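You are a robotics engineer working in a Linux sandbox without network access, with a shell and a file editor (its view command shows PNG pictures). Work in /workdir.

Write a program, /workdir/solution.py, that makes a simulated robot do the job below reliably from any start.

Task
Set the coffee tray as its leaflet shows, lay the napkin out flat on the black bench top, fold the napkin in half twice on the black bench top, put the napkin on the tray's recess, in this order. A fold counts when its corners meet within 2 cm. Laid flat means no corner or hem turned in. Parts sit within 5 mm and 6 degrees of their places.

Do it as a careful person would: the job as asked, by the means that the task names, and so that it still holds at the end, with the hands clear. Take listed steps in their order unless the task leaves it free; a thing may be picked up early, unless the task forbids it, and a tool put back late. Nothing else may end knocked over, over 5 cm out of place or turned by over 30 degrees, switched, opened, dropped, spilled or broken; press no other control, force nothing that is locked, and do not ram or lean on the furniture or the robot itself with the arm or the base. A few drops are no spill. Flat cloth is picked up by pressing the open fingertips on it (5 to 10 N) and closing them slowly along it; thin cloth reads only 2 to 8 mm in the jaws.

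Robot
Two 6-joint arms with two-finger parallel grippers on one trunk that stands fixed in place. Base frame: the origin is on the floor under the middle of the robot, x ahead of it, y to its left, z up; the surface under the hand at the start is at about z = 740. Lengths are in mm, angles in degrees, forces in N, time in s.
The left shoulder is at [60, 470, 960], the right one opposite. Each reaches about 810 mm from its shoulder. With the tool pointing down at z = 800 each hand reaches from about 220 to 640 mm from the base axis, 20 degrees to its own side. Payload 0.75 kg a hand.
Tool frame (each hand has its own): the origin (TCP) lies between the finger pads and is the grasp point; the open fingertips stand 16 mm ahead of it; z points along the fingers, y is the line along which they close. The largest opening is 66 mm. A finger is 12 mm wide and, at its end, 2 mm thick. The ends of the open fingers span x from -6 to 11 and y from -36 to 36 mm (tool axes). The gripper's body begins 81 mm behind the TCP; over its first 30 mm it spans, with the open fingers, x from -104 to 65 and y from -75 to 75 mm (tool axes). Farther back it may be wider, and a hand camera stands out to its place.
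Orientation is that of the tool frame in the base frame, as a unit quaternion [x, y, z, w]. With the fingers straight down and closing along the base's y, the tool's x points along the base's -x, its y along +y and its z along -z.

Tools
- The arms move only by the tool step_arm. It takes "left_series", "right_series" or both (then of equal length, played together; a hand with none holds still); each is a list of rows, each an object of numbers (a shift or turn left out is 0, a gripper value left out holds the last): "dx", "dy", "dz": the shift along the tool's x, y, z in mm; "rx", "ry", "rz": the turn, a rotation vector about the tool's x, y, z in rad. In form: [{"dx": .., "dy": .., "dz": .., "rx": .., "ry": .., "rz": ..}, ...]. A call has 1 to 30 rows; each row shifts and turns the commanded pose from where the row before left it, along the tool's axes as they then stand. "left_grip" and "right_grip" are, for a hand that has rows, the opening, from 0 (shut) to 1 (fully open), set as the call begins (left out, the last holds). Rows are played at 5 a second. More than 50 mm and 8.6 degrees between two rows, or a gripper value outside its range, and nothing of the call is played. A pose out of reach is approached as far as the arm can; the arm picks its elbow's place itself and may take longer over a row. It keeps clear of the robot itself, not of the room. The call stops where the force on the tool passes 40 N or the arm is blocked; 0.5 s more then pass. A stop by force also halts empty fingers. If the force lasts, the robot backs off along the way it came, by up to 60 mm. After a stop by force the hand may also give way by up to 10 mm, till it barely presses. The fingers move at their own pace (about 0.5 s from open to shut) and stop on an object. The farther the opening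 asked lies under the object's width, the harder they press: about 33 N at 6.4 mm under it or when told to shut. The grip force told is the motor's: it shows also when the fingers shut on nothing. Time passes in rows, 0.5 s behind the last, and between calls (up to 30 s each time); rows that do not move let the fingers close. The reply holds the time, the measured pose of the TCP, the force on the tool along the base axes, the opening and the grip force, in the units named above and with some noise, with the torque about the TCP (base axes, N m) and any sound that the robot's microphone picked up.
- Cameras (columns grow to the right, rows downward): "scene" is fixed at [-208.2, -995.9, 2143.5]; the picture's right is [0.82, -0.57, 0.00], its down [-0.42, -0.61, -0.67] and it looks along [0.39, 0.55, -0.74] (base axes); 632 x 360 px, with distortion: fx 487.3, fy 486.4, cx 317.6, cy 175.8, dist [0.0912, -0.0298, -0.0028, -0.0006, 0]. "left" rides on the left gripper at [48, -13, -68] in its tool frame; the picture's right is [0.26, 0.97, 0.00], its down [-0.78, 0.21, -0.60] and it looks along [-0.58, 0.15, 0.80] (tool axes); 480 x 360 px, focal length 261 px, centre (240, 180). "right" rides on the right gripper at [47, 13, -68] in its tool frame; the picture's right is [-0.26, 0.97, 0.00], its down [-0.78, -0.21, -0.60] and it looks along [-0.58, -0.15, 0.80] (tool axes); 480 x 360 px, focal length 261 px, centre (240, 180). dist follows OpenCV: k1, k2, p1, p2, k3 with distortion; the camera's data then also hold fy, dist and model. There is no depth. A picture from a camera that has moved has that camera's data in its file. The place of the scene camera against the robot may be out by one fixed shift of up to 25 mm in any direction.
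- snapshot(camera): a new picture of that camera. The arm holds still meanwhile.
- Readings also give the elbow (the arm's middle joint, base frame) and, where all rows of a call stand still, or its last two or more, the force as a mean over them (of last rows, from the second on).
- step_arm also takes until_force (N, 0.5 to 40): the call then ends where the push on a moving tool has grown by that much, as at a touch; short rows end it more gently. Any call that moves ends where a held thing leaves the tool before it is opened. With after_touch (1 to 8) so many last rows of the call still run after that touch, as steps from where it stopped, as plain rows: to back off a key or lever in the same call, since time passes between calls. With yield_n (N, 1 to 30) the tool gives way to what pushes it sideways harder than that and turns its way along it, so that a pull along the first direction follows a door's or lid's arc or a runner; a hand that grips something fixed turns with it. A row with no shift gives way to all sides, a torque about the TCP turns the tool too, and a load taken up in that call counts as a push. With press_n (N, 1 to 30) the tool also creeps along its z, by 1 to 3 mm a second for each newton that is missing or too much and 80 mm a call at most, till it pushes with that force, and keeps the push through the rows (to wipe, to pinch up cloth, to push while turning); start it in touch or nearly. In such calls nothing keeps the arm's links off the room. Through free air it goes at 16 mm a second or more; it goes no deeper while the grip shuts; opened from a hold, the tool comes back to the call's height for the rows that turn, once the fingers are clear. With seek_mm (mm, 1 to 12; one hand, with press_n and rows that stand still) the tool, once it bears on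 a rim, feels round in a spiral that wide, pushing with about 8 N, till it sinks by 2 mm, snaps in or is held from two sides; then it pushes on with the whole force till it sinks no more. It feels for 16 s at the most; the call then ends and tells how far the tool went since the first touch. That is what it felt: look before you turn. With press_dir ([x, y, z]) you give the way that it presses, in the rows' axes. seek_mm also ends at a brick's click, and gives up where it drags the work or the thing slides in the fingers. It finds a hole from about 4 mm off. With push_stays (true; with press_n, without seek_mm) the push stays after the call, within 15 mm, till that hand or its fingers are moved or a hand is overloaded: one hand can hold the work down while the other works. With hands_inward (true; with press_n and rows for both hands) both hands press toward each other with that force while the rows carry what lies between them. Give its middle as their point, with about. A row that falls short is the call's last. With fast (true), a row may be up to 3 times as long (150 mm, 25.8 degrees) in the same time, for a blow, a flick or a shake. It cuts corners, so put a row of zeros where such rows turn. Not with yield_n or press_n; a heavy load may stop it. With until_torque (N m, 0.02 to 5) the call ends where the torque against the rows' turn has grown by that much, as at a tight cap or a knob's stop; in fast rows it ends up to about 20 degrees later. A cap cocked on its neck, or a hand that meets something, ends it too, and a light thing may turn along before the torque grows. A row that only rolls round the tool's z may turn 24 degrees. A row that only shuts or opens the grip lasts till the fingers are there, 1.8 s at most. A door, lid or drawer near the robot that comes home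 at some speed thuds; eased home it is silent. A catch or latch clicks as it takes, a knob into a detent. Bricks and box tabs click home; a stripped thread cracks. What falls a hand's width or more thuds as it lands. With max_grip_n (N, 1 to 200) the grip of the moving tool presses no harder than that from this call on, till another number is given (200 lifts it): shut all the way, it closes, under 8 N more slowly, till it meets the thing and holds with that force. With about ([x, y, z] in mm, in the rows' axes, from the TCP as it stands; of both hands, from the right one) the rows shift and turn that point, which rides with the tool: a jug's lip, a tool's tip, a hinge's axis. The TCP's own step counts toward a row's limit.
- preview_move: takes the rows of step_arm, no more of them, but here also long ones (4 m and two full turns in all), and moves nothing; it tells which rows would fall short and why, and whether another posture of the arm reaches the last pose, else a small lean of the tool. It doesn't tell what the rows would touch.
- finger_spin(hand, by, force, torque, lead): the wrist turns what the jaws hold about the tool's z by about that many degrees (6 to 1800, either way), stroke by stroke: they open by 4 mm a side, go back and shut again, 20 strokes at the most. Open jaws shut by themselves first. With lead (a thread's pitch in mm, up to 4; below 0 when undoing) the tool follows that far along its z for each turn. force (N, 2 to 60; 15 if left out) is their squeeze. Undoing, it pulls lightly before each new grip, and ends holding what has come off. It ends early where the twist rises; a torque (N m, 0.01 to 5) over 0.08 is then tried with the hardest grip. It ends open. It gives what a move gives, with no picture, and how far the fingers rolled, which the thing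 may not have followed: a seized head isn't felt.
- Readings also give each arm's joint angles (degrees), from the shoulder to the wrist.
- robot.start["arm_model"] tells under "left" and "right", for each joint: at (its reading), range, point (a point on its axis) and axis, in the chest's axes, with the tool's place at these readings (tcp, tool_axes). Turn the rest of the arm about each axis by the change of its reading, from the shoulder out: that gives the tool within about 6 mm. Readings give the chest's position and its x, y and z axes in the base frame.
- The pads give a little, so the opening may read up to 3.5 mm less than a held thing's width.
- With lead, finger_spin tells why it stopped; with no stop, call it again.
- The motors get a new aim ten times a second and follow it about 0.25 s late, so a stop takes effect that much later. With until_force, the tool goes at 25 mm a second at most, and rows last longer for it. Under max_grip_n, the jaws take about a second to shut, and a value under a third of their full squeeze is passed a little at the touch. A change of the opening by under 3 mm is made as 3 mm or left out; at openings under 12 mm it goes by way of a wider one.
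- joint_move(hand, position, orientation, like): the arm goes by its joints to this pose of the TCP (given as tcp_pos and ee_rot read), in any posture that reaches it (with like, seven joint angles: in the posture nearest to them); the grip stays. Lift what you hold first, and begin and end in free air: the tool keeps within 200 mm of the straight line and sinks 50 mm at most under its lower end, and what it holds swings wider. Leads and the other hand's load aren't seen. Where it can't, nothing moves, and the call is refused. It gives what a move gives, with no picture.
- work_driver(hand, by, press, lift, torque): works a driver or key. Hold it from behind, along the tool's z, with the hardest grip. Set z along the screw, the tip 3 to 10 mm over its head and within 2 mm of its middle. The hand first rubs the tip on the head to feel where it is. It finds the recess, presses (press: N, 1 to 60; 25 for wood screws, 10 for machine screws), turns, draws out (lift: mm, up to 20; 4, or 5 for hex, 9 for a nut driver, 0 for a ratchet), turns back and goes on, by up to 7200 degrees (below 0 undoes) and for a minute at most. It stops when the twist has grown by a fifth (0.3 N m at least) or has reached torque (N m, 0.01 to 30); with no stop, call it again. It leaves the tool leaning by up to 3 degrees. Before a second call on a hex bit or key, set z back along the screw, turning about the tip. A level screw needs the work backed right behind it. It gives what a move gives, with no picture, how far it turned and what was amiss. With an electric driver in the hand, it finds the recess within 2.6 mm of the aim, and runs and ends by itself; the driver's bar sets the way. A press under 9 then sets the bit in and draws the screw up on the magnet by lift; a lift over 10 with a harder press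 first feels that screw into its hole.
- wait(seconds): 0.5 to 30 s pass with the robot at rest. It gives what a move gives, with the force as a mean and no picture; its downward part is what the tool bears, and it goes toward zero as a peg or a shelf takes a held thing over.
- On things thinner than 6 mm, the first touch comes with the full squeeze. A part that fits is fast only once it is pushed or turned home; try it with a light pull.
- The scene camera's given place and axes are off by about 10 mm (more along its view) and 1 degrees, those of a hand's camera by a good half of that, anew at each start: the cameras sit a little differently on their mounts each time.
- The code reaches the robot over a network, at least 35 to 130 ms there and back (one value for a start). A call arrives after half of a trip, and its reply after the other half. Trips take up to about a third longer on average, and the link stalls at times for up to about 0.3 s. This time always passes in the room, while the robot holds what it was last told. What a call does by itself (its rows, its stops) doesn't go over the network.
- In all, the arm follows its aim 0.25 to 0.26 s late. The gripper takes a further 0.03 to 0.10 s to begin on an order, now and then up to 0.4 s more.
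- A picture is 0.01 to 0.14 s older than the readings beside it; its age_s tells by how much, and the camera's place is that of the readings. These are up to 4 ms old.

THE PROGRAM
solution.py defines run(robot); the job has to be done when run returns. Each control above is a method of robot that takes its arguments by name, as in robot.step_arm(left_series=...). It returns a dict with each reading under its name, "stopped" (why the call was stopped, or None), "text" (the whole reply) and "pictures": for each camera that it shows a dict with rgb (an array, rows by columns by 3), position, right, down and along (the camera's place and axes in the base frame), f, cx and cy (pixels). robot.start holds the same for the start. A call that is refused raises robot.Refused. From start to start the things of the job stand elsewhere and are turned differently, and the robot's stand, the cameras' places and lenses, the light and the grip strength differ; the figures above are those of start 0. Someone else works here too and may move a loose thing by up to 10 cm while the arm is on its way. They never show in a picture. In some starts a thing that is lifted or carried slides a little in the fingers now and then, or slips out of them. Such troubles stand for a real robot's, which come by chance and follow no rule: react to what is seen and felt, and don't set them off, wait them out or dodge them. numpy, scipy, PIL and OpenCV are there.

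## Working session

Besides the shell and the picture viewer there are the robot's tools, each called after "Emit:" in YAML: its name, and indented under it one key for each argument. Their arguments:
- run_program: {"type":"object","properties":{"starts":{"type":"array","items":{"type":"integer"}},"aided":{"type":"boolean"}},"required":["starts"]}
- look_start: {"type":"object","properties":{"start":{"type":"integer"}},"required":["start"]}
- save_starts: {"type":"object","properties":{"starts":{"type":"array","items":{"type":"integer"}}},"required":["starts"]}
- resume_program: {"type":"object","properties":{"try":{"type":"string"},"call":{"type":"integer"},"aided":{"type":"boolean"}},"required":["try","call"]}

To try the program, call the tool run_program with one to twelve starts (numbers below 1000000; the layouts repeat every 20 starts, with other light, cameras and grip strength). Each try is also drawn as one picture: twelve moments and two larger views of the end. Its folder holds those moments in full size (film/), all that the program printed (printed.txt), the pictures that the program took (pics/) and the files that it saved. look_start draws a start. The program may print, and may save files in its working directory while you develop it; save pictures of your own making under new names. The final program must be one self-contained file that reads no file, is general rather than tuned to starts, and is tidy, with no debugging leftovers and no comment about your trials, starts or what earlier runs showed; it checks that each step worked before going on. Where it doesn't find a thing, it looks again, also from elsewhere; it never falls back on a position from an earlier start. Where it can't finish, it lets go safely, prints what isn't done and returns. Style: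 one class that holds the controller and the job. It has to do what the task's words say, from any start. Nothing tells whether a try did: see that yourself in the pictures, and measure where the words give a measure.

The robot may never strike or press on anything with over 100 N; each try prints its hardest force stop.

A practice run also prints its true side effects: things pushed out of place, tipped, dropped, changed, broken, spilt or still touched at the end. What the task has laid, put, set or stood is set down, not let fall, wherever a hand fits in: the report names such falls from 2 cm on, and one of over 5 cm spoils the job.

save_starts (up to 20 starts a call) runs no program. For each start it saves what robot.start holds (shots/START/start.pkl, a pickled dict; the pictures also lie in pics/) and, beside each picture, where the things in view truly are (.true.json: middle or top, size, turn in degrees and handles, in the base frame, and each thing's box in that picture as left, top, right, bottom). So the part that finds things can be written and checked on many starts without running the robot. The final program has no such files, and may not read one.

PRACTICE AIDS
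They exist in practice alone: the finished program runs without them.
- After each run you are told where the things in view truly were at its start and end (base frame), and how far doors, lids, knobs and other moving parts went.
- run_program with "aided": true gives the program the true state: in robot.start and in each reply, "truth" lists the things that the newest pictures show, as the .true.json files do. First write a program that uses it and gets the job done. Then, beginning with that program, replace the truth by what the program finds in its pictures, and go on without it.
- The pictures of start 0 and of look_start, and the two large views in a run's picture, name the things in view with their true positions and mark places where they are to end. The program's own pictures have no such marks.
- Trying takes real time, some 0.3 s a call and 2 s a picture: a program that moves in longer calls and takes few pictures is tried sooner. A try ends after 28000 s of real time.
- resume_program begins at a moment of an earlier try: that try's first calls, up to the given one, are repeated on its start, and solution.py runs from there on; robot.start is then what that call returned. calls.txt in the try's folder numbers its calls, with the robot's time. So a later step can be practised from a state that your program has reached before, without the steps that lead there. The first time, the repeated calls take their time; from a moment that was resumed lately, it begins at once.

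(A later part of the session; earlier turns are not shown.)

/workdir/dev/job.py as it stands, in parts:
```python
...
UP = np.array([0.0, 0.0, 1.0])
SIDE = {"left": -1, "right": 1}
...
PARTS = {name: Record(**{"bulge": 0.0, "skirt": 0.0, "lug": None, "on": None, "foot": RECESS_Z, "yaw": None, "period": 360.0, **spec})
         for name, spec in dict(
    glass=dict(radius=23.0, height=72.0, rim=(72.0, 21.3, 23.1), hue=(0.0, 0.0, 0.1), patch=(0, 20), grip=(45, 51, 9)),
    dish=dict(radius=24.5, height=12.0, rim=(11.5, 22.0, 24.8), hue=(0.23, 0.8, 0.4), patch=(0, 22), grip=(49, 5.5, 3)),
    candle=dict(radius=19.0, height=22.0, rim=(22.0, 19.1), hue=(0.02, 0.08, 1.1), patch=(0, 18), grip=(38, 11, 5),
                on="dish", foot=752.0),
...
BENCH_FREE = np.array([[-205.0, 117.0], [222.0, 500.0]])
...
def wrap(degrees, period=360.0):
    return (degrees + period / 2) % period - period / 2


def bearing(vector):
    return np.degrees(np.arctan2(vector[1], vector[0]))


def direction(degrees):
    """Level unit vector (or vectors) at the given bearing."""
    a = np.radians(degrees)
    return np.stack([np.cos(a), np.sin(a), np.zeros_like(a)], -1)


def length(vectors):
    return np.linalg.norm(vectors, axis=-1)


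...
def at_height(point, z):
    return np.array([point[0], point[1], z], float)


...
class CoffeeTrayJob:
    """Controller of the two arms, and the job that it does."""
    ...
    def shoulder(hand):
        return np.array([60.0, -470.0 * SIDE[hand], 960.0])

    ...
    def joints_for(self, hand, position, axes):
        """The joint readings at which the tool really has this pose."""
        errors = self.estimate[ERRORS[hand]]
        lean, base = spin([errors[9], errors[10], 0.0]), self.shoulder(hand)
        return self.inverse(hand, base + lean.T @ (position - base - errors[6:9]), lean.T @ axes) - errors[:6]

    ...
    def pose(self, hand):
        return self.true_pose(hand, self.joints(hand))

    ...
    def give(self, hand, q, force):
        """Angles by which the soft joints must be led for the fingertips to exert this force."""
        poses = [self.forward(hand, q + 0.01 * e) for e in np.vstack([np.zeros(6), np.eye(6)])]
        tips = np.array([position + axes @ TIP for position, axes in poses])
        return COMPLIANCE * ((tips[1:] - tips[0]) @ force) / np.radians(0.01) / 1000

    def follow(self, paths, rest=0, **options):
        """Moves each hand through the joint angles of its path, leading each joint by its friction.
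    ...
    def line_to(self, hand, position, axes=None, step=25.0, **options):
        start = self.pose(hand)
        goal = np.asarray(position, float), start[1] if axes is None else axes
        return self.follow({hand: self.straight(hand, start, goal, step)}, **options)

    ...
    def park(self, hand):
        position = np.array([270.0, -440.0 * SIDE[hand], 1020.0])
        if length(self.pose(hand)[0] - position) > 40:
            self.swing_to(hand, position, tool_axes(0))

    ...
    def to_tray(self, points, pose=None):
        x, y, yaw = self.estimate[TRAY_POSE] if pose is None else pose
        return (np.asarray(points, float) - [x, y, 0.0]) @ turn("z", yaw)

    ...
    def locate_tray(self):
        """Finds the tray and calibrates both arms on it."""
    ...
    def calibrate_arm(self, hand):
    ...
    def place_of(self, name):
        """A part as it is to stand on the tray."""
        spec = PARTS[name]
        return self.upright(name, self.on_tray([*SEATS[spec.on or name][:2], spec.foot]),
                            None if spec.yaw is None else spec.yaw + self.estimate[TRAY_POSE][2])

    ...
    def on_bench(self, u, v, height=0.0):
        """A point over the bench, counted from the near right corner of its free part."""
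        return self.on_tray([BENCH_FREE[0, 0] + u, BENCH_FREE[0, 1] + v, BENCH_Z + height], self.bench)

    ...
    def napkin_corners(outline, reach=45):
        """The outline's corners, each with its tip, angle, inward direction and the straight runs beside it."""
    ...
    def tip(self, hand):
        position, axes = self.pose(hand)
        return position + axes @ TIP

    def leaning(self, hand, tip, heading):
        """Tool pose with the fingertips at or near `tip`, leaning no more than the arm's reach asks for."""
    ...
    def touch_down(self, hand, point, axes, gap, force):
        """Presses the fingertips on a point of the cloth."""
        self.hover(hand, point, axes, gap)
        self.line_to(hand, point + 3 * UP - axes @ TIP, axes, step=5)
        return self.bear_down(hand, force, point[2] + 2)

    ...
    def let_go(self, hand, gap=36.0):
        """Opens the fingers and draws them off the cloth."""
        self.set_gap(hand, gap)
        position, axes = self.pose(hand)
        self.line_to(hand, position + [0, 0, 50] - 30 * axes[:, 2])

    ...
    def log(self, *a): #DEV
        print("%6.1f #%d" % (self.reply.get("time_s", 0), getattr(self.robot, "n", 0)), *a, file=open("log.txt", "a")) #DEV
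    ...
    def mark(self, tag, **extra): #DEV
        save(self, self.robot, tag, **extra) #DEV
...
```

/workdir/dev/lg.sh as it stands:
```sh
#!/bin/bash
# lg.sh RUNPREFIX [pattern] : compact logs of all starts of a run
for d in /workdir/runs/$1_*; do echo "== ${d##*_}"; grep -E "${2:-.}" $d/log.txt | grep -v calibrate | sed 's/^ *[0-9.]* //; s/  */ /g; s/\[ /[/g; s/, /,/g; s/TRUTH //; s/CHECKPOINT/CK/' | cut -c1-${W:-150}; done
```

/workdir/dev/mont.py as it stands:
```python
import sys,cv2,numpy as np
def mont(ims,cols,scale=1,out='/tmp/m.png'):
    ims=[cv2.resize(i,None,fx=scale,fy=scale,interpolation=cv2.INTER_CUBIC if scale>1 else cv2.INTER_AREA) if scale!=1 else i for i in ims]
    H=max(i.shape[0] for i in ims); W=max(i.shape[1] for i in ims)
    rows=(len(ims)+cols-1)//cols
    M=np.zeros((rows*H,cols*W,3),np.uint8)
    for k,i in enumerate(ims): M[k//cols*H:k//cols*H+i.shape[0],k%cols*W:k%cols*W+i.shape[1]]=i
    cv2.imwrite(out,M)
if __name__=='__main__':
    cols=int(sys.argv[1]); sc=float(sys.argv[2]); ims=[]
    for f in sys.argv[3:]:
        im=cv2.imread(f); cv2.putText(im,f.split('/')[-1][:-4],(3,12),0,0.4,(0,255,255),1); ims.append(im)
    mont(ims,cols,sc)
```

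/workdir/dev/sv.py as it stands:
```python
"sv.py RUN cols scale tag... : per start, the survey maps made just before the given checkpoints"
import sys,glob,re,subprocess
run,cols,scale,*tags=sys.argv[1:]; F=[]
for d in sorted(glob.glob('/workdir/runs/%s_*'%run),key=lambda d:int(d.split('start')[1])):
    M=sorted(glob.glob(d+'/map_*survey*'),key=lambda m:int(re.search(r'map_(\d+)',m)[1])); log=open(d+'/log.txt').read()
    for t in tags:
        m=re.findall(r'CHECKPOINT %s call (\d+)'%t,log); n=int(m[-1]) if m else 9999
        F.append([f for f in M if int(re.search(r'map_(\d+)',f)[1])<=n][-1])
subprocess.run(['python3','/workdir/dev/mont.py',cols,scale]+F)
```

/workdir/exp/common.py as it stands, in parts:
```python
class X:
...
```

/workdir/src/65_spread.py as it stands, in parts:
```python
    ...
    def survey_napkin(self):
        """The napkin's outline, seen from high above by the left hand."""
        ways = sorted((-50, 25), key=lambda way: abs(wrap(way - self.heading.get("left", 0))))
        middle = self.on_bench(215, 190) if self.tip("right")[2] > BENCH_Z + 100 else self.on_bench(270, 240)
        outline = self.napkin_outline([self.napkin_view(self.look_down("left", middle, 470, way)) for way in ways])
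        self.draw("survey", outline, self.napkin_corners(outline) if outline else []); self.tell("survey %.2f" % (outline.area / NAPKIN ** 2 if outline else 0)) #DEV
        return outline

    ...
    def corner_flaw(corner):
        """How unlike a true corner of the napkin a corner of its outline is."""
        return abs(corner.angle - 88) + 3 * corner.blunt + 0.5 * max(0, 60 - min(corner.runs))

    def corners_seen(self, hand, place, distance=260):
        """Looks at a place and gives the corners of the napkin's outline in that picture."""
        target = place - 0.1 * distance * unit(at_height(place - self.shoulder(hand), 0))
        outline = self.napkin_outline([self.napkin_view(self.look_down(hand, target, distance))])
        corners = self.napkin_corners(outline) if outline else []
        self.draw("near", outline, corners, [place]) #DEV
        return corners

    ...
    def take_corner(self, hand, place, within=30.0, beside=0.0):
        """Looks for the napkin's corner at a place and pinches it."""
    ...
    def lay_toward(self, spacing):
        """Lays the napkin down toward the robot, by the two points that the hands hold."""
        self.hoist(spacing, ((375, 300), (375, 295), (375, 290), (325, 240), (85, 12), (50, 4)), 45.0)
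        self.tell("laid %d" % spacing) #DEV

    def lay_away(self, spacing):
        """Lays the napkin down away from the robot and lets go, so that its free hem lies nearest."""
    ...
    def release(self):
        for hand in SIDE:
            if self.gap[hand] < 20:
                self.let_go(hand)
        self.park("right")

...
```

Emit:
run_program:
  starts: [2,4,13,5,9]
  aided: true

```text
start 2: the program ran to its end; ended at 439 s after 214 calls; force stops 0; side effects: none; picture: runs/050_start2/film.png
truly, at the start (base frame, mm): small water glass middle [723.0, -265.0, 776.0], turned 140.0 degrees; brass candle dish middle [681.0, -425.0, 746.0], turned 75.0 degrees; mini pumpkin middle [696.0, -350.0, 763.0], turned 99.0 degrees; red sugar pot middle [354.0, -461.0, 759.0], turned -77.0 degrees; little cream jug middle [536.0, -343.0, 766.0], turned 96.0 degrees; little saucer middle [430.0, -359.0, 748.0], turned 71.0 degrees; green coffee cup middle [300.0, -361.0, 765.0], turned -79.0 degrees; wooden sugar lid middle [494.0, -455.0, 753.0], turned -147.0 degrees; night light candle middle [602.0, -407.0, 751.0], turned 108.0 degrees; napkin middle [416.0, 140.0, 760.0], its own corners [[466.0, 237.0, 741.0], [413.0, 145.0, 741.0], [336.0, 71.0, 741.0], [308.0, 143.0, 741.0]], 22% lying open; black bench top top [545.0, -67.0, 740.0], turned 90.0 degrees; tray's recess top [391.0, -172.0, 748.0], turned -90.0 degrees; oak coffee tray middle [460.0, -172.0, 749.0], turned -90.0 degrees; pin frog middle [315.0, -535.0, 750.0], turned -90.0 degrees; raffia spool middle [395.0, -535.0, 754.0], turned -90.0 degrees; stem tape middle [475.0, -535.0, 749.0], turned -90.0 degrees
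truly, at the end (base frame, mm): small water glass middle [723.0, -265.0, 776.0], turned 140.0 degrees; brass candle dish middle [681.0, -425.0, 746.0], turned 75.0 degrees; mini pumpkin middle [696.0, -350.0, 763.0], turned 99.0 degrees; red sugar pot middle [354.0, -461.0, 759.0], turned -77.0 degrees; little cream jug middle [536.0, -343.0, 766.0], turned 96.0 degrees; little saucer middle [430.0, -359.0, 748.0], turned 71.0 degrees; green coffee cup middle [300.0, -361.0, 765.0], turned -79.0 degrees; wooden sugar lid middle [494.0, -455.0, 753.0], turned -147.0 degrees; night light candle middle [602.0, -407.0, 751.0], turned 108.0 degrees; napkin middle [358.0, 99.0, 740.0], its own corners [[221.0, 214.0, 694.0], [481.0, 263.0, 746.0], [517.0, -28.0, 744.0], [277.0, 31.0, 741.0]], 86% lying open; black bench top top [545.0, -67.0, 740.0], turned 90.0 degrees; tray's recess top [391.0, -172.0, 748.0], turned -90.0 degrees; pin frog middle [315.0, -535.0, 750.0], turned -90.0 degrees; raffia spool middle [395.0, -535.0, 754.0], turned -90.0 degrees; stem tape middle [475.0, -535.0, 749.0], turned -90.0 degrees; oak coffee tray middle [460.0, -172.0, 749.0], turned -90.0 degrees
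truly, parts that move: brown box inner wall turns from 90 (shut) to 0 (open) degrees: -0 at the start, -0 to -0 on the way, -0 at the end

start 4: the program ran to its end; ended at 191 s after 91 calls; force stops 0; side effects: none; picture: runs/050_start4/film.png
truly, at the start (base frame, mm): small water glass middle [683.0, -231.0, 776.0], turned 0.0 degrees; brass candle dish middle [420.0, -241.0, 746.0], turned -72.0 degrees; mini pumpkin middle [682.0, -311.0, 763.0], turned -70.0 degrees; red sugar pot middle [596.0, -243.0, 759.0], turned 176.0 degrees; little cream jug middle [295.0, -237.0, 766.0], turned -77.0 degrees; little saucer middle [389.0, -357.0, 748.0], turned -179.0 degrees; green coffee cup middle [300.0, -314.0, 765.0], turned -94.0 degrees; wooden sugar lid middle [507.0, -251.0, 753.0], turned -83.0 degrees; night light candle middle [527.0, -328.0, 751.0], turned -95.0 degrees; napkin middle [486.0, 178.0, 761.0], its own corners [[517.0, 292.0, 745.0], [486.0, 199.0, 741.0], [412.0, 49.0, 741.0], [525.0, 215.0, 771.0]], 26% lying open; black bench top top [545.0, 33.0, 740.0], turned 90.0 degrees; tray's recess top [391.0, -72.0, 748.0], turned -90.0 degrees; oak coffee tray middle [460.0, -72.0, 749.0], turned -90.0 degrees; raffia spool middle [395.0, -435.0, 754.0], turned -90.0 degrees; pin frog middle [315.0, -435.0, 750.0], turned -90.0 degrees; stem tape middle [475.0, -435.0, 749.0], turned -90.0 degrees
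truly, at the end (base frame, mm): small water glass middle [683.0, -231.0, 776.0], turned 0.0 degrees; brass candle dish middle [420.0, -241.0, 746.0], turned -72.0 degrees; red sugar pot middle [596.0, -243.0, 759.0], turned 176.0 degrees; little cream jug middle [295.0, -237.0, 766.0], turned -77.0 degrees; little saucer middle [389.0, -357.0, 748.0], turned -179.0 degrees; green coffee cup middle [300.0, -314.0, 765.0], turned -94.0 degrees; wooden sugar lid middle [507.0, -251.0, 753.0], turned -83.0 degrees; night light candle middle [527.0, -328.0, 751.0], turned -95.0 degrees; napkin middle [443.0, 241.0, 747.0], its own corners [[305.0, 92.0, 747.0], [495.0, 220.0, 741.0], [592.0, 246.0, 748.0], [479.0, 230.0, 741.0]], 34% lying open; black bench top top [545.0, 33.0, 740.0], turned 90.0 degrees; tray's recess top [391.0, -72.0, 748.0], turned -90.0 degrees; pin frog middle [315.0, -435.0, 750.0], turned -90.0 degrees; raffia spool middle [395.0, -435.0, 754.0], turned -90.0 degrees; brown box right front ear middle [317.0, -592.0, 741.0], turned to -0.0 degrees (shut 90.0, open 0.0); brown box inner wall middle [430.0, -532.0, 741.0], turned to -0.0 degrees (shut 90.0, open 0.0); stem tape middle [475.0, -435.0, 749.0], turned -90.0 degrees
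truly, parts that move: brown box right front ear turns from 90 (shut) to 0 (open) degrees: -0 at the start, -0 to -0 on the way, -0 at the end; brown box inner wall turns from 90 (shut) to 0 (open) degrees: -0 at the start, -0 to -0 on the way, -0 at the end

start 13: the program ran to its end; ended at 197 s after 88 calls; force stops 0; side effects: none; picture: runs/050_start13/film.png
truly, at the start (base frame, mm): small water glass middle [597.0, -153.0, 776.0], turned -92.0 degrees; brass candle dish middle [509.0, -164.0, 746.0], turned -83.0 degrees; mini pumpkin middle [604.0, -225.0, 763.0], turned -86.0 degrees; red sugar pot middle [414.0, -143.0, 759.0], turned -74.0 degrees; little cream jug middle [334.0, -129.0, 766.0], turned 69.0 degrees; little saucer middle [387.0, -220.0, 748.0], turned -90.0 degrees; green coffee cup middle [300.0, -226.0, 765.0], turned 106.0 degrees; wooden sugar lid middle [471.0, -234.0, 753.0], turned 0.0 degrees; night light candle middle [682.0, -209.0, 751.0], turned 21.0 degrees; napkin middle [478.0, 300.0, 755.0], its own corners [[500.0, 413.0, 741.0], [460.0, 335.0, 741.0], [339.0, 251.0, 741.0], [481.0, 225.0, 745.0]], 26% lying open; black bench top top [545.0, 133.0, 740.0], turned 90.0 degrees; tray's recess top [391.0, 28.0, 748.0], turned -90.0 degrees; oak coffee tray middle [460.0, 28.0, 749.0], turned -90.0 degrees; pin frog middle [315.0, -335.0, 750.0], turned -90.0 degrees; raffia spool middle [395.0, -335.0, 754.0], turned -90.0 degrees; stem tape middle [475.0, -335.0, 749.0], turned -90.0 degrees
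truly, at the end (base frame, mm): small water glass middle [597.0, -153.0, 776.0], turned -92.0 degrees; brass candle dish middle [509.0, -164.0, 746.0], turned -83.0 degrees; mini pumpkin middle [604.0, -225.0, 763.0], turned -86.0 degrees; red sugar pot middle [414.0, -143.0, 759.0], turned -74.0 degrees; little cream jug middle [334.0, -129.0, 766.0], turned 69.0 degrees; little saucer middle [387.0, -220.0, 748.0], turned -90.0 degrees; green coffee cup middle [300.0, -226.0, 765.0], turned 106.0 degrees; wooden sugar lid middle [471.0, -234.0, 753.0], turned 0.0 degrees; night light candle middle [682.0, -209.0, 751.0], turned 21.0 degrees; napkin middle [396.0, 300.0, 752.0], its own corners [[292.0, 170.0, 741.0], [441.0, 252.0, 741.0], [539.0, 422.0, 741.0], [441.0, 328.0, 740.0]], 29% lying open; black bench top top [545.0, 133.0, 740.0], turned 90.0 degrees; brown box right front ear middle [317.0, -492.0, 741.0], turned to -0.0 degrees (shut 90.0, open 0.0); pin frog middle [315.0, -335.0, 750.0], turned -90.0 degrees; raffia spool middle [395.0, -335.0, 754.0], turned -90.0 degrees; brown box inner wall middle [430.0, -432.0, 741.0], turned to -0.0 degrees (shut 90.0, open 0.0); brown box wall top middle [430.0, -461.0, 741.0], turned to -0.0 degrees (shut 90.0, open 0.0)
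truly, parts that move: brown box right front ear turns from 90 (shut) to 0 (open) degrees: -0 at the start, -0 to -0 on the way, -0 at the end; brown box inner wall turns from 90 (shut) to 0 (open) degrees: -0 at the start, -0 to -0 on the way, -0 at the end; brown box wall top turns from 90 (shut) to 0 (open) degrees: -0 at the start, -0 to -0 on the way, -0 at the end

start 5: the program ran to its end; ended at 310 s after 143 calls; force stops 0; side effects: none; picture: runs/050_start5/film.png
truly, at the start (base frame, mm): small water glass middle [592.0, -371.0, 776.0], turned -83.0 degrees; brass candle dish middle [503.0, -337.0, 746.0], turned -104.0 degrees; mini pumpkin middle [707.0, -294.0, 763.0], turned 153.0 degrees; red sugar pot middle [420.0, -341.0, 759.0], turned -178.0 degrees; little cream jug middle [336.0, -332.0, 766.0], turned -57.0 degrees; little saucer middle [422.0, -421.0, 748.0], turned -30.0 degrees; green coffee cup middle [322.0, -438.0, 765.0], turned -36.0 degrees; wooden sugar lid middle [747.0, -380.0, 753.0], turned -152.0 degrees; night light candle middle [532.0, -440.0, 751.0], turned 93.0 degrees; napkin middle [428.0, 58.0, 759.0], its own corners [[449.0, 180.0, 742.0], [434.0, 80.0, 741.0], [342.0, -50.0, 741.0], [469.0, 58.0, 751.0]], 22% lying open; black bench top top [545.0, -67.0, 740.0], turned 90.0 degrees; tray's recess top [391.0, -172.0, 748.0], turned -90.0 degrees; oak coffee tray middle [460.0, -172.0, 749.0], turned -90.0 degrees; raffia spool middle [395.0, -535.0, 754.0], turned -90.0 degrees; pin frog middle [315.0, -535.0, 750.0], turned -90.0 degrees; stem tape middle [475.0, -535.0, 749.0], turned -90.0 degrees
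truly, at the end (base frame, mm): small water glass middle [592.0, -371.0, 776.0], turned -83.0 degrees; mini pumpkin middle [707.0, -294.0, 763.0], turned 153.0 degrees; red sugar pot middle [420.0, -341.0, 759.0], turned -178.0 degrees; little cream jug middle [336.0, -332.0, 766.0], turned -57.0 degrees; little saucer middle [422.0, -421.0, 748.0], turned -30.0 degrees; green coffee cup middle [322.0, -438.0, 765.0], turned -36.0 degrees; wooden sugar lid middle [747.0, -380.0, 753.0], turned -152.0 degrees; night light candle middle [532.0, -440.0, 751.0], turned 93.0 degrees; napkin middle [384.0, 105.0, 750.0], its own corners [[272.0, -16.0, 751.0], [481.0, 68.0, 741.0], [295.0, 272.0, 746.0], [507.0, 100.0, 741.0]], 38% lying open; black bench top top [545.0, -67.0, 740.0], turned 90.0 degrees; tray's recess top [391.0, -172.0, 748.0], turned -90.0 degrees; pin frog middle [315.0, -535.0, 750.0], turned -90.0 degrees; raffia spool middle [395.0, -535.0, 754.0], turned -90.0 degrees; stem tape middle [475.0, -535.0, 749.0], turned -90.0 degrees; oak coffee tray middle [460.0, -172.0, 749.0], turned -90.0 degrees; brown box inner wall middle [430.0, -632.0, 741.0], turned to -0.0 degrees (shut 90.0, open 0.0)
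truly, parts that move: brown box inner wall turns from 90 (shut) to 0 (open) degrees: -0 at the start, -0 to -0 on the way, -0 at the end

start 9: the program ran to its end; ended at 416 s after 200 calls; force stops 0; side effects: none; picture: runs/050_start9/film.png
truly, at the start (base frame, mm): small water glass middle [655.0, -232.0, 776.0], turned 85.0 degrees; brass candle dish middle [545.0, -262.0, 746.0], turned -76.0 degrees; mini pumpkin middle [637.0, -310.0, 763.0], turned 86.0 degrees; red sugar pot middle [436.0, -243.0, 759.0], turned -80.0 degrees; little cream jug middle [318.0, -225.0, 766.0], turned 0.0 degrees; little saucer middle [377.0, -318.0, 748.0], turned -89.0 degrees; green coffee cup middle [287.0, -314.0, 765.0], turned 41.0 degrees; wooden sugar lid middle [466.0, -325.0, 753.0], turned -92.0 degrees; night light candle middle [563.0, -327.0, 751.0], turned 88.0 degrees; napkin middle [432.0, 214.0, 758.0], its own corners [[474.0, 328.0, 741.0], [439.0, 239.0, 741.0], [337.0, 124.0, 741.0], [447.0, 203.0, 775.0]], 22% lying open; black bench top top [545.0, 33.0, 740.0], turned 90.0 degrees; tray's recess top [391.0, -72.0, 748.0], turned -90.0 degrees; oak coffee tray middle [460.0, -72.0, 749.0], turned -90.0 degrees; raffia spool middle [395.0, -435.0, 754.0], turned -90.0 degrees; pin frog middle [315.0, -435.0, 750.0], turned -90.0 degrees; stem tape middle [475.0, -435.0, 749.0], turned -90.0 degrees
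truly, at the end (base frame, mm): small water glass middle [655.0, -232.0, 776.0], turned 85.0 degrees; brass candle dish middle [545.0, -262.0, 746.0], turned -76.0 degrees; mini pumpkin middle [637.0, -310.0, 763.0], turned 86.0 degrees; red sugar pot middle [436.0, -243.0, 759.0], turned -80.0 degrees; little cream jug middle [318.0, -225.0, 766.0], turned 0.0 degrees; little saucer middle [377.0, -318.0, 748.0], turned -89.0 degrees; green coffee cup middle [287.0, -314.0, 765.0], turned 41.0 degrees; wooden sugar lid middle [466.0, -325.0, 753.0], turned -92.0 degrees; night light candle middle [563.0, -327.0, 751.0], turned 88.0 degrees; napkin middle [365.0, 217.0, 742.0], its own corners [[481.0, 51.0, 741.0], [528.0, 340.0, 741.0], [236.0, 377.0, 744.0], [277.0, 132.0, 742.0]], 88% lying open; black bench top top [545.0, 33.0, 740.0], turned 90.0 degrees; tray's recess top [391.0, -72.0, 748.0], turned -90.0 degrees; pin frog middle [315.0, -435.0, 750.0], turned -90.0 degrees; raffia spool middle [395.0, -435.0, 754.0], turned -90.0 degrees; brown box right front ear middle [317.0, -592.0, 741.0], turned to -0.0 degrees (shut 90.0, open 0.0); brown box inner wall middle [430.0, -532.0, 741.0], turned to -0.0 degrees (shut 90.0, open 0.0)
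truly, parts that move: brown box inner wall turns from 90 (shut) to 0 (open) degrees: -0 at the start, -0 to -0 on the way, -0 at the end; brown box right front ear turns from 90 (shut) to 0 (open) degrees: -0 at the start, -0 to -0 on the way, -0 at the end; brown box front wall turns from 90 (shut) to 0 (open) degrees: -0 at the start, -0 to -0 on the way, -0 at the end; brown box right side turns from 90 (shut) to 0 (open) degrees: -0 at the start, -0 to -0 on the way, -0 at the end; brown box left front ear turns from 90 (shut) to 0 (open) degrees: -0 at the start, -0 to -0 on the way, -0 at the end
```

```bash
cd /workdir; dev/lg.sh 050 "kite|laid|away|STOP|CHECK"; python3 dev/sv.py 050 5 0.45 diag half hem flat pol
```

```text
== start13
#42 CK cal call 42
#60 kite [[284,186,742],[441,251,741],[539,422,741],[441,328,740]] 0.27 783.0
#84 CK hem call 84
#88 CK flat call 88
== start2
#41 CK cal call 41
#58 kite [[291,-19,749],[441,85,744],[519,203,741],[461,91,741]] 0.34 775.0
#75 kite [[533,236,741],[482,178,740],[319,-34,743],[393,21,742]] 0.35 779.0
#101 CK diag call 101
#103 laid 250 [[294,309,741],[519,124,744],[330,-15,754],[428,87,741]] 0.5 771.0
#108 STOPPED None ['row 15 (row 15: the arm would meet the other arm; short by 33.0 mm and 2.0 degrees)']
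#109 CK half call 109
#130 CK two call 130
#132 away [[269,168,741],[468,257,843],[494,13,816],[414,58,740]] 0.44 846.0
#142 CK hem call 142
#163 CK near call 163
#165 laid 246 [[296,221,767],[563,184,745],[529,-41,742],[302,39,741]] 0.74 773.0
#174 CK flat call 174
#214 CK pol call 214
== start4
#42 CK cal call 42
#58 kite [[292,97,755],[496,221,741],[593,246,747],[480,232,741]] 0.34 776.0
#87 CK hem call 87
#91 CK flat call 91
== start5
#40 CK cal call 40
#56 kite [[288,3,740],[377,104,740],[580,174,741],[456,153,741]] 0.41 780.0
#81 CK diag call 81
#83 laid 246 [[285,3,748],[443,34,741],[318,295,741],[469,119,741]] 0.32 775.0
#89 CK half call 89
#101 CK two call 101
#103 away [[455,-5,810],[454,126,747],[340,206,741],[474,222,817]] 0.19 862.0
#113 CK hem call 113
#132 CK near call 132
#134 laid 246 [[281,-23,759],[477,69,740],[291,259,754],[508,100,742]] 0.36 788.0
#143 CK flat call 143
== start9
#42 CK cal call 42
#58 kite [[294,94,756],[494,206,741],[586,331,741],[448,257,763]] 0.4 784.0
#83 CK diag call 83
#85 laid 287 [[289,68,748],[515,211,741],[319,421,741],[458,270,741]] 0.48 762.0
#91 CK half call 91
#112 CK two call 112
#114 away [[481,89,828],[473,345,846],[279,353,741],[334,132,741]] 0.56 846.0
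#124 CK hem call 124
#144 CK near call 144
#146 laid 246 [[494,44,741],[572,298,741],[287,360,751],[346,107,741]] 0.74 770.0
#155 CK flat call 155
#200 CK pol call 200
```

View /tmp/m.png

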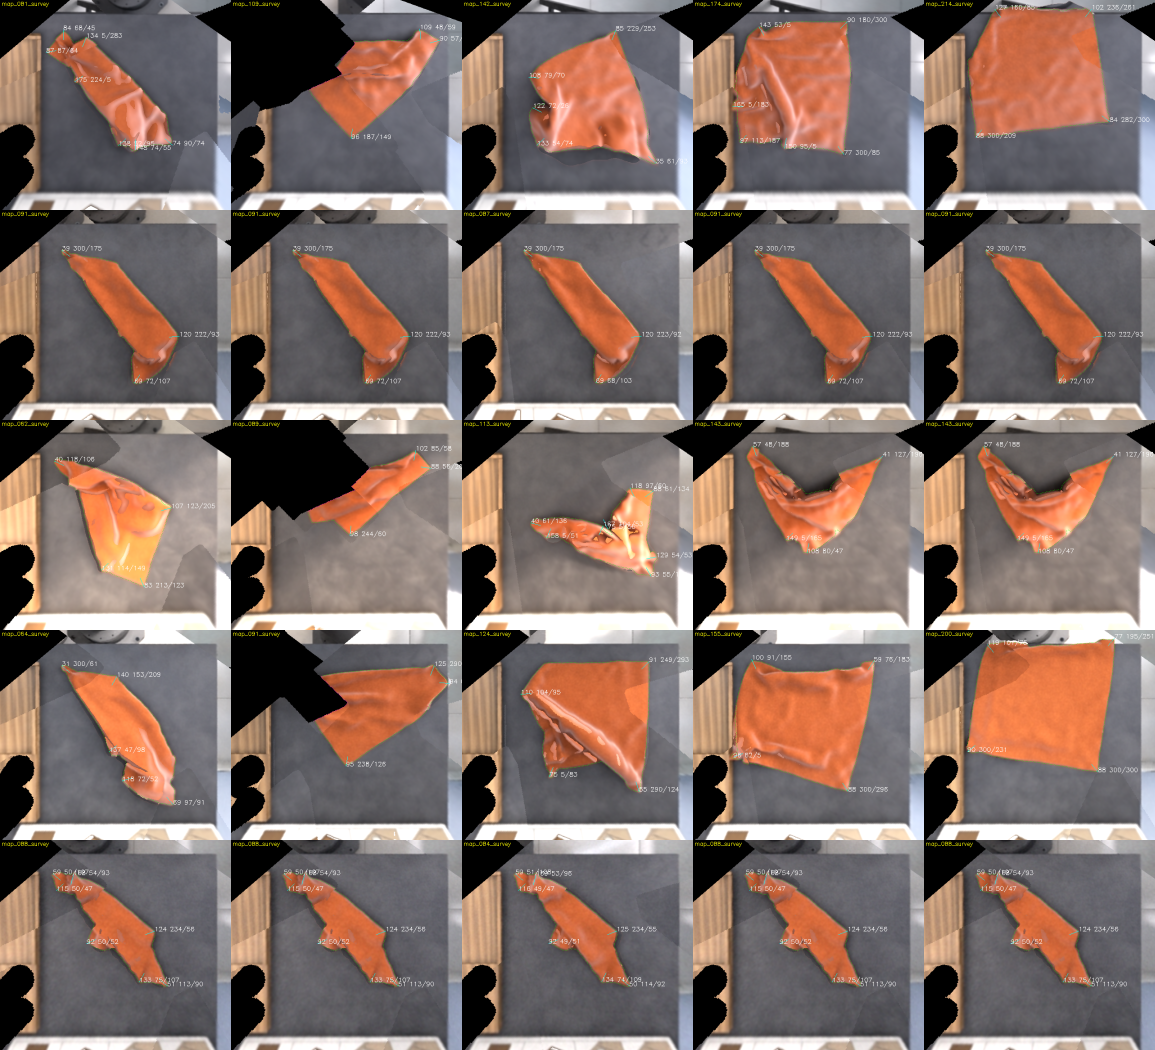

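```bash
cd /workdir
cat >> src/65_spread.py <<'E'

    def tow_route(self, start, way, goal):
        """Points and bearings of a bend and a straight run from `start`, leaving along `way`, to `goal`."""
        routes = []
        for radius, side in itertools.product((60.0, 42.0, 28.0), (1, -1)):
            points, ways = [start + 10 * direction(way)], [way]
            while length(goal - points[-1]) > 8 and len(points) < 110:
                off, most = wrap(bearing(goal - points[-1]) - ways[-1]), np.degrees(8 / radius)
                ways.append(ways[-1] + (off if abs(off) < most else side * most))
                points.append(points[-1] + 8 * direction(ways[-1]))
            local = np.array([self.to_tray(p, self.bench)[:2] for p in points])
            outside = np.maximum(BENCH_FREE[0] + [12, 25] - local, local - BENCH_FREE[1] + [55, 18]).max()
            if len(points) < 110 and abs(ways[-1] - way) < 300:
                routes.append((20 * max(outside, 0) + abs(ways[-1] - way) - 2 * radius, points + [goal], ways + ways[-1:]))
        return min(routes, key=lambda route: route[0])[1:] if routes else None

    def tow(self, corner, goal, gap=22.0, force=7.0):
        """Presses the left fingertips on a corner and draws it, tip first, to `goal`; gives where its tip should lie."""
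        point = corner.tip + 24 * corner.inward
        route = self.tow_route(point, bearing(-corner.inward), goal)
        if route is None:
            return None
        points, ways = route
        rolls = np.array([bearing(p - self.shoulder("left")) for p in points]) - ways
        ways = np.array(ways) + 180 * np.round((rolls.max() + rolls.min()) / 360)
        self.heading["left"] = ways[0]
        self.touch_down("left", point, self.leaning("left", point, ways[0])[1], gap, force)
        path = [self.joints_for("left", *self.leaning("left", p + 2 * UP, way)) for p, way in zip(points, ways)]
        path = [q for k, q in enumerate(path) if k % 2 or abs(ways[k] - ways[k - 1]) > 3 or k == len(path) - 1]
        self.follow({"left": [q + self.give("left", q, -force * UP) for q in path]}, rest=1)
        self.log("towed", (self.tip("left") - goal).round(1), self.reply["left_ft_force"], round(ways[0]), round(ways[-1])) #DEV
        self.heading["left"] = ways[-1]
        self.line_to("left", self.pose("left")[0] + 50 * UP)
        return goal + 24 * direction(route[1][-1])
E
cat > exp/flat2.py <<'E'
exec(open('/workdir/exp/common.py').read())
def run(robot):
    robot=Rec(robot); J=CoffeeTrayJob(robot)
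    J.locate_tray()
    for h in SIDE: J.calibrate_arm(h); J.park(h)
    J.done=list(PARTS); J.parts={n:J.place_of(n) for n in PARTS}
    J.mark('cal'); x=X(J,robot)
    o=J.survey_napkin(); K=J.napkin_corners(o)
    k=max([k for k in K if k.angle<130],key=lambda k:k.tip[1]-0.3*J.corner_flaw(k)); J.mark('first')
    k=min(J.corners_seen('left',k.tip),key=lambda c:length(c.tip-k.tip))
    head=J.tow(k,J.on_bench(38,52)); o=J.survey_napkin(); J.mark('towed')
    tail=max(J.napkin_corners(o), key=lambda c: length(c.tip - head) - 0.3 * c.angle)
    J.park('left')
    if not (J.take_corner('right',head,45) and J.take_corner('left',tail.tip)): return
    J.lay_toward(np.clip(length(J.tip("left") - J.tip("right")), 240, 290)); J.let_go('left'); o=J.survey_napkin(); J.mark('half')
    held=at_height(J.tip('right'),740)
    K=[c for c in J.napkin_corners(o) if 150 < length(c.tip - held) < 300 and J.corner_flaw(c) < 50]
    if K and J.take_corner("left", min(K, key=lambda c: bearing(c.tip - held)).tip):
        J.mark('two'); J.lay_away(244.0)
    J.release(); o=J.survey_napkin(); J.mark('hem')
E
python3 dev/build.py exp/flat2.py
```

```text
(no output)
```

Emit:
run_program:
  starts: [2,4,13,5,9]
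  aided: true

```text
start 2: the program ran to its end; ended at 231 s after 112 calls; force stops 0; side effects: none; picture: runs/051_start2/film.png
truly, at the start (base frame, mm): small water glass middle [723.0, -265.0, 776.0], turned 140.0 degrees; brass candle dish middle [681.0, -425.0, 746.0], turned 75.0 degrees; mini pumpkin middle [696.0, -350.0, 763.0], turned 99.0 degrees; red sugar pot middle [354.0, -461.0, 759.0], turned -77.0 degrees; little cream jug middle [536.0, -343.0, 766.0], turned 96.0 degrees; little saucer middle [430.0, -359.0, 748.0], turned 71.0 degrees; green coffee cup middle [300.0, -361.0, 765.0], turned -79.0 degrees; wooden sugar lid middle [494.0, -455.0, 753.0], turned -147.0 degrees; night light candle middle [602.0, -407.0, 751.0], turned 108.0 degrees; napkin middle [416.0, 140.0, 760.0], its own corners [[466.0, 237.0, 741.0], [413.0, 145.0, 741.0], [336.0, 71.0, 741.0], [308.0, 143.0, 741.0]], 22% lying open; black bench top top [545.0, -67.0, 740.0], turned 90.0 degrees; tray's recess top [391.0, -172.0, 748.0], turned -90.0 degrees; oak coffee tray middle [460.0, -172.0, 749.0], turned -90.0 degrees; pin frog middle [315.0, -535.0, 750.0], turned -90.0 degrees; raffia spool middle [395.0, -535.0, 754.0], turned -90.0 degrees; stem tape middle [475.0, -535.0, 749.0], turned -90.0 degrees
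truly, at the end (base frame, mm): small water glass middle [723.0, -265.0, 776.0], turned 140.0 degrees; brass candle dish middle [681.0, -425.0, 746.0], turned 75.0 degrees; mini pumpkin middle [696.0, -350.0, 763.0], turned 99.0 degrees; red sugar pot middle [354.0, -461.0, 759.0], turned -77.0 degrees; little cream jug middle [536.0, -343.0, 766.0], turned 96.0 degrees; little saucer middle [430.0, -359.0, 748.0], turned 71.0 degrees; green coffee cup middle [300.0, -361.0, 765.0], turned -79.0 degrees; wooden sugar lid middle [494.0, -455.0, 753.0], turned -147.0 degrees; night light candle middle [602.0, -407.0, 751.0], turned 108.0 degrees; napkin middle [384.0, 131.0, 745.0], its own corners [[281.0, -30.0, 745.0], [541.0, 100.0, 741.0], [352.0, 318.0, 741.0], [442.0, 197.0, 766.0]], 54% lying open; black bench top top [545.0, -67.0, 740.0], turned 90.0 degrees; tray's recess top [391.0, -172.0, 748.0], turned -90.0 degrees; pin frog middle [315.0, -535.0, 750.0], turned -90.0 degrees; raffia spool middle [395.0, -535.0, 754.0], turned -90.0 degrees; stem tape middle [475.0, -535.0, 749.0], turned -90.0 degrees; oak coffee tray middle [460.0, -172.0, 749.0], turned -90.0 degrees
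truly, parts that move: brown box inner wall turns from 90 (shut) to 0 (open) degrees: -0 at the start, -0 to -0 on the way, -0 at the end

start 4: the program ran to its end; ended at 272 s after 120 calls; force stops 0; side effects: none; picture: runs/051_start4/film.png
truly, at the start (base frame, mm): small water glass middle [683.0, -231.0, 776.0], turned 0.0 degrees; brass candle dish middle [420.0, -241.0, 746.0], turned -72.0 degrees; mini pumpkin middle [682.0, -311.0, 763.0], turned -70.0 degrees; red sugar pot middle [596.0, -243.0, 759.0], turned 176.0 degrees; little cream jug middle [295.0, -237.0, 766.0], turned -77.0 degrees; little saucer middle [389.0, -357.0, 748.0], turned -179.0 degrees; green coffee cup middle [300.0, -314.0, 765.0], turned -94.0 degrees; wooden sugar lid middle [507.0, -251.0, 753.0], turned -83.0 degrees; night light candle middle [527.0, -328.0, 751.0], turned -95.0 degrees; napkin middle [486.0, 178.0, 761.0], its own corners [[517.0, 292.0, 745.0], [486.0, 199.0, 741.0], [412.0, 49.0, 741.0], [525.0, 215.0, 771.0]], 26% lying open; black bench top top [545.0, 33.0, 740.0], turned 90.0 degrees; tray's recess top [391.0, -72.0, 748.0], turned -90.0 degrees; oak coffee tray middle [460.0, -72.0, 749.0], turned -90.0 degrees; raffia spool middle [395.0, -435.0, 754.0], turned -90.0 degrees; pin frog middle [315.0, -435.0, 750.0], turned -90.0 degrees; stem tape middle [475.0, -435.0, 749.0], turned -90.0 degrees
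truly, at the end (base frame, mm): small water glass middle [683.0, -231.0, 776.0], turned 0.0 degrees; brass candle dish middle [420.0, -241.0, 746.0], turned -72.0 degrees; mini pumpkin middle [682.0, -311.0, 763.0], turned -70.0 degrees; red sugar pot middle [596.0, -243.0, 759.0], turned 176.0 degrees; little cream jug middle [295.0, -237.0, 766.0], turned -77.0 degrees; little saucer middle [389.0, -357.0, 748.0], turned -179.0 degrees; green coffee cup middle [300.0, -314.0, 765.0], turned -94.0 degrees; wooden sugar lid middle [507.0, -251.0, 753.0], turned -83.0 degrees; night light candle middle [527.0, -328.0, 751.0], turned -95.0 degrees; napkin middle [414.0, 230.0, 752.0], its own corners [[490.0, 112.0, 741.0], [536.0, 366.0, 741.0], [285.0, 356.0, 745.0], [342.0, 91.0, 741.0]], 62% lying open; black bench top top [545.0, 33.0, 740.0], turned 90.0 degrees; tray's recess top [391.0, -72.0, 748.0], turned -90.0 degrees; pin frog middle [315.0, -435.0, 750.0], turned -90.0 degrees; raffia spool middle [395.0, -435.0, 754.0], turned -90.0 degrees; brown box right front ear middle [317.0, -592.0, 741.0], turned to -0.0 degrees (shut 90.0, open 0.0); brown box inner wall middle [430.0, -532.0, 741.0], turned to -0.0 degrees (shut 90.0, open 0.0)
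truly, parts that move: brown box right front ear turns from 90 (shut) to 0 (open) degrees: -0 at the start, -0 to -0 on the way, -0 at the end; brown box inner wall turns from 90 (shut) to 0 (open) degrees: -0 at the start, -0 to -0 on the way, -0 at the end

start 13: the program crashed; ended at 120 s after 48 calls; force stops 0; side effects: none; picture: runs/051_start13/film.png
truly, at the start (base frame, mm): small water glass middle [597.0, -153.0, 776.0], turned -92.0 degrees; brass candle dish middle [509.0, -164.0, 746.0], turned -83.0 degrees; mini pumpkin middle [604.0, -225.0, 763.0], turned -86.0 degrees; red sugar pot middle [414.0, -143.0, 759.0], turned -74.0 degrees; little cream jug middle [334.0, -129.0, 766.0], turned 69.0 degrees; little saucer middle [387.0, -220.0, 748.0], turned -90.0 degrees; green coffee cup middle [300.0, -226.0, 765.0], turned 106.0 degrees; wooden sugar lid middle [471.0, -234.0, 753.0], turned 0.0 degrees; night light candle middle [682.0, -209.0, 751.0], turned 21.0 degrees; napkin middle [478.0, 300.0, 755.0], its own corners [[500.0, 413.0, 741.0], [460.0, 335.0, 741.0], [339.0, 251.0, 741.0], [481.0, 225.0, 745.0]], 26% lying open; black bench top top [545.0, 133.0, 740.0], turned 90.0 degrees; tray's recess top [391.0, 28.0, 748.0], turned -90.0 degrees; oak coffee tray middle [460.0, 28.0, 749.0], turned -90.0 degrees; pin frog middle [315.0, -335.0, 750.0], turned -90.0 degrees; raffia spool middle [395.0, -335.0, 754.0], turned -90.0 degrees; stem tape middle [475.0, -335.0, 749.0], turned -90.0 degrees
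truly, at the end (base frame, mm): small water glass middle [597.0, -153.0, 776.0], turned -92.0 degrees; brass candle dish middle [509.0, -164.0, 746.0], turned -83.0 degrees; mini pumpkin middle [604.0, -225.0, 763.0], turned -86.0 degrees; red sugar pot middle [414.0, -143.0, 759.0], turned -74.0 degrees; little cream jug middle [334.0, -129.0, 766.0], turned 69.0 degrees; little saucer middle [387.0, -220.0, 748.0], turned -90.0 degrees; green coffee cup middle [300.0, -226.0, 765.0], turned 106.0 degrees; wooden sugar lid middle [471.0, -234.0, 753.0], turned 0.0 degrees; night light candle middle [682.0, -209.0, 751.0], turned 21.0 degrees; napkin middle [478.0, 300.0, 755.0], its own corners [[500.0, 413.0, 741.0], [460.0, 335.0, 741.0], [339.0, 251.0, 741.0], [481.0, 225.0, 745.0]], 26% lying open; brown box right front ear middle [317.0, -492.0, 741.0], turned to -0.0 degrees (shut 90.0, open 0.0); pin frog middle [315.0, -335.0, 750.0], turned -90.0 degrees; raffia spool middle [395.0, -335.0, 754.0], turned -90.0 degrees; brown box inner wall middle [430.0, -432.0, 741.0], turned to -0.0 degrees (shut 90.0, open 0.0); brown box wall top middle [430.0, -461.0, 741.0], turned to -0.0 degrees (shut 90.0, open 0.0); tray leaflet middle [746.0, 301.0, 873.0], turned -90.0 degrees
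truly, parts that move: brown box right front ear turns from 90 (shut) to 0 (open) degrees: -0 at the start, -0 to -0 on the way, -0 at the end; brown box inner wall turns from 90 (shut) to 0 (open) degrees: -0 at the start, -0 to -0 on the way, -0 at the end; brown box wall top turns from 90 (shut) to 0 (open) degrees: -0 at the start, -0 to -0 on the way, -0 at the end
Traceback (most recent call last):
  File "solution.py", line 1739, in run
    k=min(J.corners_seen('left',k.tip),key=lambda c:length(c.tip-k.tip))
ValueError: min() iterable argument is empty

start 5: the program ran to its end; ended at 241 s after 107 calls; force stops 0; side effects: none; picture: runs/051_start5/film.png
truly, at the start (base frame, mm): small water glass middle [592.0, -371.0, 776.0], turned -83.0 degrees; brass candle dish middle [503.0, -337.0, 746.0], turned -104.0 degrees; mini pumpkin middle [707.0, -294.0, 763.0], turned 153.0 degrees; red sugar pot middle [420.0, -341.0, 759.0], turned -178.0 degrees; little cream jug middle [336.0, -332.0, 766.0], turned -57.0 degrees; little saucer middle [422.0, -421.0, 748.0], turned -30.0 degrees; green coffee cup middle [322.0, -438.0, 765.0], turned -36.0 degrees; wooden sugar lid middle [747.0, -380.0, 753.0], turned -152.0 degrees; night light candle middle [532.0, -440.0, 751.0], turned 93.0 degrees; napkin middle [428.0, 58.0, 759.0], its own corners [[449.0, 180.0, 742.0], [434.0, 80.0, 741.0], [342.0, -50.0, 741.0], [469.0, 58.0, 751.0]], 22% lying open; black bench top top [545.0, -67.0, 740.0], turned 90.0 degrees; tray's recess top [391.0, -172.0, 748.0], turned -90.0 degrees; oak coffee tray middle [460.0, -172.0, 749.0], turned -90.0 degrees; raffia spool middle [395.0, -535.0, 754.0], turned -90.0 degrees; pin frog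 middle [315.0, -535.0, 750.0], turned -90.0 degrees; stem tape middle [475.0, -535.0, 749.0], turned -90.0 degrees
truly, at the end (base frame, mm): small water glass middle [592.0, -371.0, 776.0], turned -83.0 degrees; mini pumpkin middle [707.0, -294.0, 763.0], turned 153.0 degrees; red sugar pot middle [420.0, -341.0, 759.0], turned -178.0 degrees; little cream jug middle [336.0, -332.0, 766.0], turned -57.0 degrees; little saucer middle [422.0, -421.0, 748.0], turned -30.0 degrees; green coffee cup middle [322.0, -438.0, 765.0], turned -36.0 degrees; wooden sugar lid middle [747.0, -380.0, 753.0], turned -152.0 degrees; night light candle middle [532.0, -440.0, 751.0], turned 93.0 degrees; napkin middle [443.0, 142.0, 751.0], its own corners [[536.0, 29.0, 746.0], [509.0, 260.0, 757.0], [437.0, 248.0, 741.0], [346.0, 47.0, 741.0]], 38% lying open; black bench top top [545.0, -67.0, 740.0], turned 90.0 degrees; tray's recess top [391.0, -172.0, 748.0], turned -90.0 degrees; pin frog middle [315.0, -535.0, 750.0], turned -90.0 degrees; raffia spool middle [395.0, -535.0, 754.0], turned -90.0 degrees; stem tape middle [475.0, -535.0, 749.0], turned -90.0 degrees; oak coffee tray middle [460.0, -172.0, 749.0], turned -90.0 degrees; brown box inner wall middle [430.0, -632.0, 741.0], turned to -0.0 degrees (shut 90.0, open 0.0)
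truly, parts that move: brown box inner wall turns from 90 (shut) to 0 (open) degrees: -0 at the start, -0 to -0 on the way, -0 at the end

start 9: the program ran to its end; ended at 257 s after 118 calls; force stops 0; side effects: none; picture: runs/051_start9/film.png
truly, at the start (base frame, mm): small water glass middle [655.0, -232.0, 776.0], turned 85.0 degrees; brass candle dish middle [545.0, -262.0, 746.0], turned -76.0 degrees; mini pumpkin middle [637.0, -310.0, 763.0], turned 86.0 degrees; red sugar pot middle [436.0, -243.0, 759.0], turned -80.0 degrees; little cream jug middle [318.0, -225.0, 766.0], turned 0.0 degrees; little saucer middle [377.0, -318.0, 748.0], turned -89.0 degrees; green coffee cup middle [287.0, -314.0, 765.0], turned 41.0 degrees; wooden sugar lid middle [466.0, -325.0, 753.0], turned -92.0 degrees; night light candle middle [563.0, -327.0, 751.0], turned 88.0 degrees; napkin middle [432.0, 214.0, 758.0], its own corners [[474.0, 328.0, 741.0], [439.0, 239.0, 741.0], [337.0, 124.0, 741.0], [447.0, 203.0, 775.0]], 22% lying open; black bench top top [545.0, 33.0, 740.0], turned 90.0 degrees; tray's recess top [391.0, -72.0, 748.0], turned -90.0 degrees; oak coffee tray middle [460.0, -72.0, 749.0], turned -90.0 degrees; raffia spool middle [395.0, -435.0, 754.0], turned -90.0 degrees; pin frog middle [315.0, -435.0, 750.0], turned -90.0 degrees; stem tape middle [475.0, -435.0, 749.0], turned -90.0 degrees
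truly, at the end (base frame, mm): small water glass middle [655.0, -232.0, 776.0], turned 85.0 degrees; brass candle dish middle [545.0, -262.0, 746.0], turned -76.0 degrees; mini pumpkin middle [637.0, -310.0, 763.0], turned 86.0 degrees; red sugar pot middle [436.0, -243.0, 759.0], turned -80.0 degrees; little cream jug middle [318.0, -225.0, 766.0], turned 0.0 degrees; little saucer middle [377.0, -318.0, 748.0], turned -89.0 degrees; green coffee cup middle [287.0, -314.0, 765.0], turned 41.0 degrees; wooden sugar lid middle [466.0, -325.0, 753.0], turned -92.0 degrees; night light candle middle [563.0, -327.0, 751.0], turned 88.0 degrees; napkin middle [423.0, 250.0, 744.0], its own corners [[490.0, 104.0, 756.0], [529.0, 338.0, 744.0], [318.0, 414.0, 741.0], [284.0, 123.0, 741.0]], 72% lying open; black bench top top [545.0, 33.0, 740.0], turned 90.0 degrees; tray's recess top [391.0, -72.0, 748.0], turned -90.0 degrees; pin frog middle [315.0, -435.0, 750.0], turned -90.0 degrees; raffia spool middle [395.0, -435.0, 754.0], turned -90.0 degrees; brown box right front ear middle [317.0, -592.0, 741.0], turned to -0.0 degrees (shut 90.0, open 0.0); brown box inner wall middle [430.0, -532.0, 741.0], turned to -0.0 degrees (shut 90.0, open 0.0)
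truly, parts that move: brown box inner wall turns from 90 (shut) to 0 (open) degrees: -0 at the start, -0 to -0 on the way, -0 at the end; brown box right front ear turns from 90 (shut) to 0 (open) degrees: -0 at the start, -0 to -0 on the way, -0 at the end; brown box front wall turns from 90 (shut) to 0 (open) degrees: -0 at the start, -0 to -0 on the way, -0 at the end; brown box right side turns from 90 (shut) to 0 (open) degrees: -0 at the start, -0 to -0 on the way, -0 at the end; brown box left front ear turns from 90 (shut) to 0 (open) degrees: -0 at the start, -0 to -0 on the way, -0 at the end
```

```bash
cd /workdir; dev/lg.sh 051 "towed |laid|away|STOP|firm"; python3 dev/sv.py 051 4 0.45 first towed half hem
```

```text
== start13
== start2
#55 towed [8.3 3.3 3.6] [-2.8,9.7,11.9] -110 78
#60 CK towed call 60
#72 firm right 7.7 [-2.61 4.71 2.31] [-1.8,-2.3,11.3] 62 62 0
#81 firm left 5.1 [2.1 -0.56 2.99] [-2.5,2.2,12.5] -118 -100 0
#83 laid 240 [[295,-23,762],[533,108,741],[322,310,741],[451,197,767]] 0.51 768.0
#88 STOPPED None ['row 18 (row 18: the arm would meet the other arm; short by 41.0 mm and 3.0 degrees)']
#99 firm left 1.9 [5.59 -1.34 2.63] [5.4,-4.2,11.9] 173 -199 0
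#100 STOPPED stopped in row 6 (left hand): the held thing left the tool; the commanded pose is now the measured one []
#100 away [[296,-21,807],[541,99,741],[352,318,741],[442,197,766]] 0.51 807.0
== start4
#56 towed [6.1 4.9 1.7] [-2.3,7.8,10.8] -119 66
#61 CK towed call 61
#71 firm right 2.4 [3.77 1.98 4.82] [-0.1,-1.1,8.8] 46 46 21
#80 firm left 2.1 [-0.49 2.23 1.64] [5.8,-5.6,10.8] 75 75 0
#82 laid 240 [[270,92,752],[509,202,741],[291,361,746],[505,207,741]] 0.38 773.0
#97 firm left 0.0 [3.6 0.58 2.4 ] [-4.7,2.7,7.8] -177 -195 3
#108 firm left 2.1 [3.02 1.66 3.02] [-1.7,1.8,14.9] 168 -198 12
#110 away [[466,72,811],[473,344,805],[285,341,746],[337,91,741]] 0.5 837.0
== start5
#53 towed [8.5 5.1 2.7] [-2.9,9.5,12.3] -111 80
#58 CK towed call 58
#68 firm right 5.3 [2.54 0.81 2.57] [3.5,4.9,8.9] 88 88 0
#77 firm left 6.6 [0.95 -1.23 3.25] [-4.0,4.3,11.0] -157 -115 0
#79 laid 240 [[282,-34,749],[517,64,741],[497,289,741],[346,227,741]] 0.63 766.0
#94 firm left 2.5 [-2.87 -5.69 3.72] [2.7,-3.9,12.9] 145 121 9
#97 away [[492,-26,828],[458,226,814],[437,248,741],[356,19,741]] 0.29 843.0
== start9
#54 towed [7.3 4.7 2.5] [-2.2,7.0,12.8] -114 77
#59 CK towed call 59
#69 firm right 2.0 [1.02 1.9 4.52] [-3.8,-10.8,8.7] 56 56 15
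#78 firm left 1.3 [3.37 0.04 2.97] [-5.4,4.2,9.4] -155 -137 0
#80 laid 240 [[291,84,768],[534,166,741],[431,411,741],[429,311,741]] 0.62 775.0
#95 firm left 0.0 [2.49 -3.47 2.73] [6.2,-5.0,9.8] 172 -194 3
#106 firm left 2.0 [-0.12 -1.16 2.57] [-5.9,4.2,9.3] 172 -146 0
#108 away [[467,73,846],[468,334,810],[313,403,741],[274,120,741]] 0.63 846.0
```

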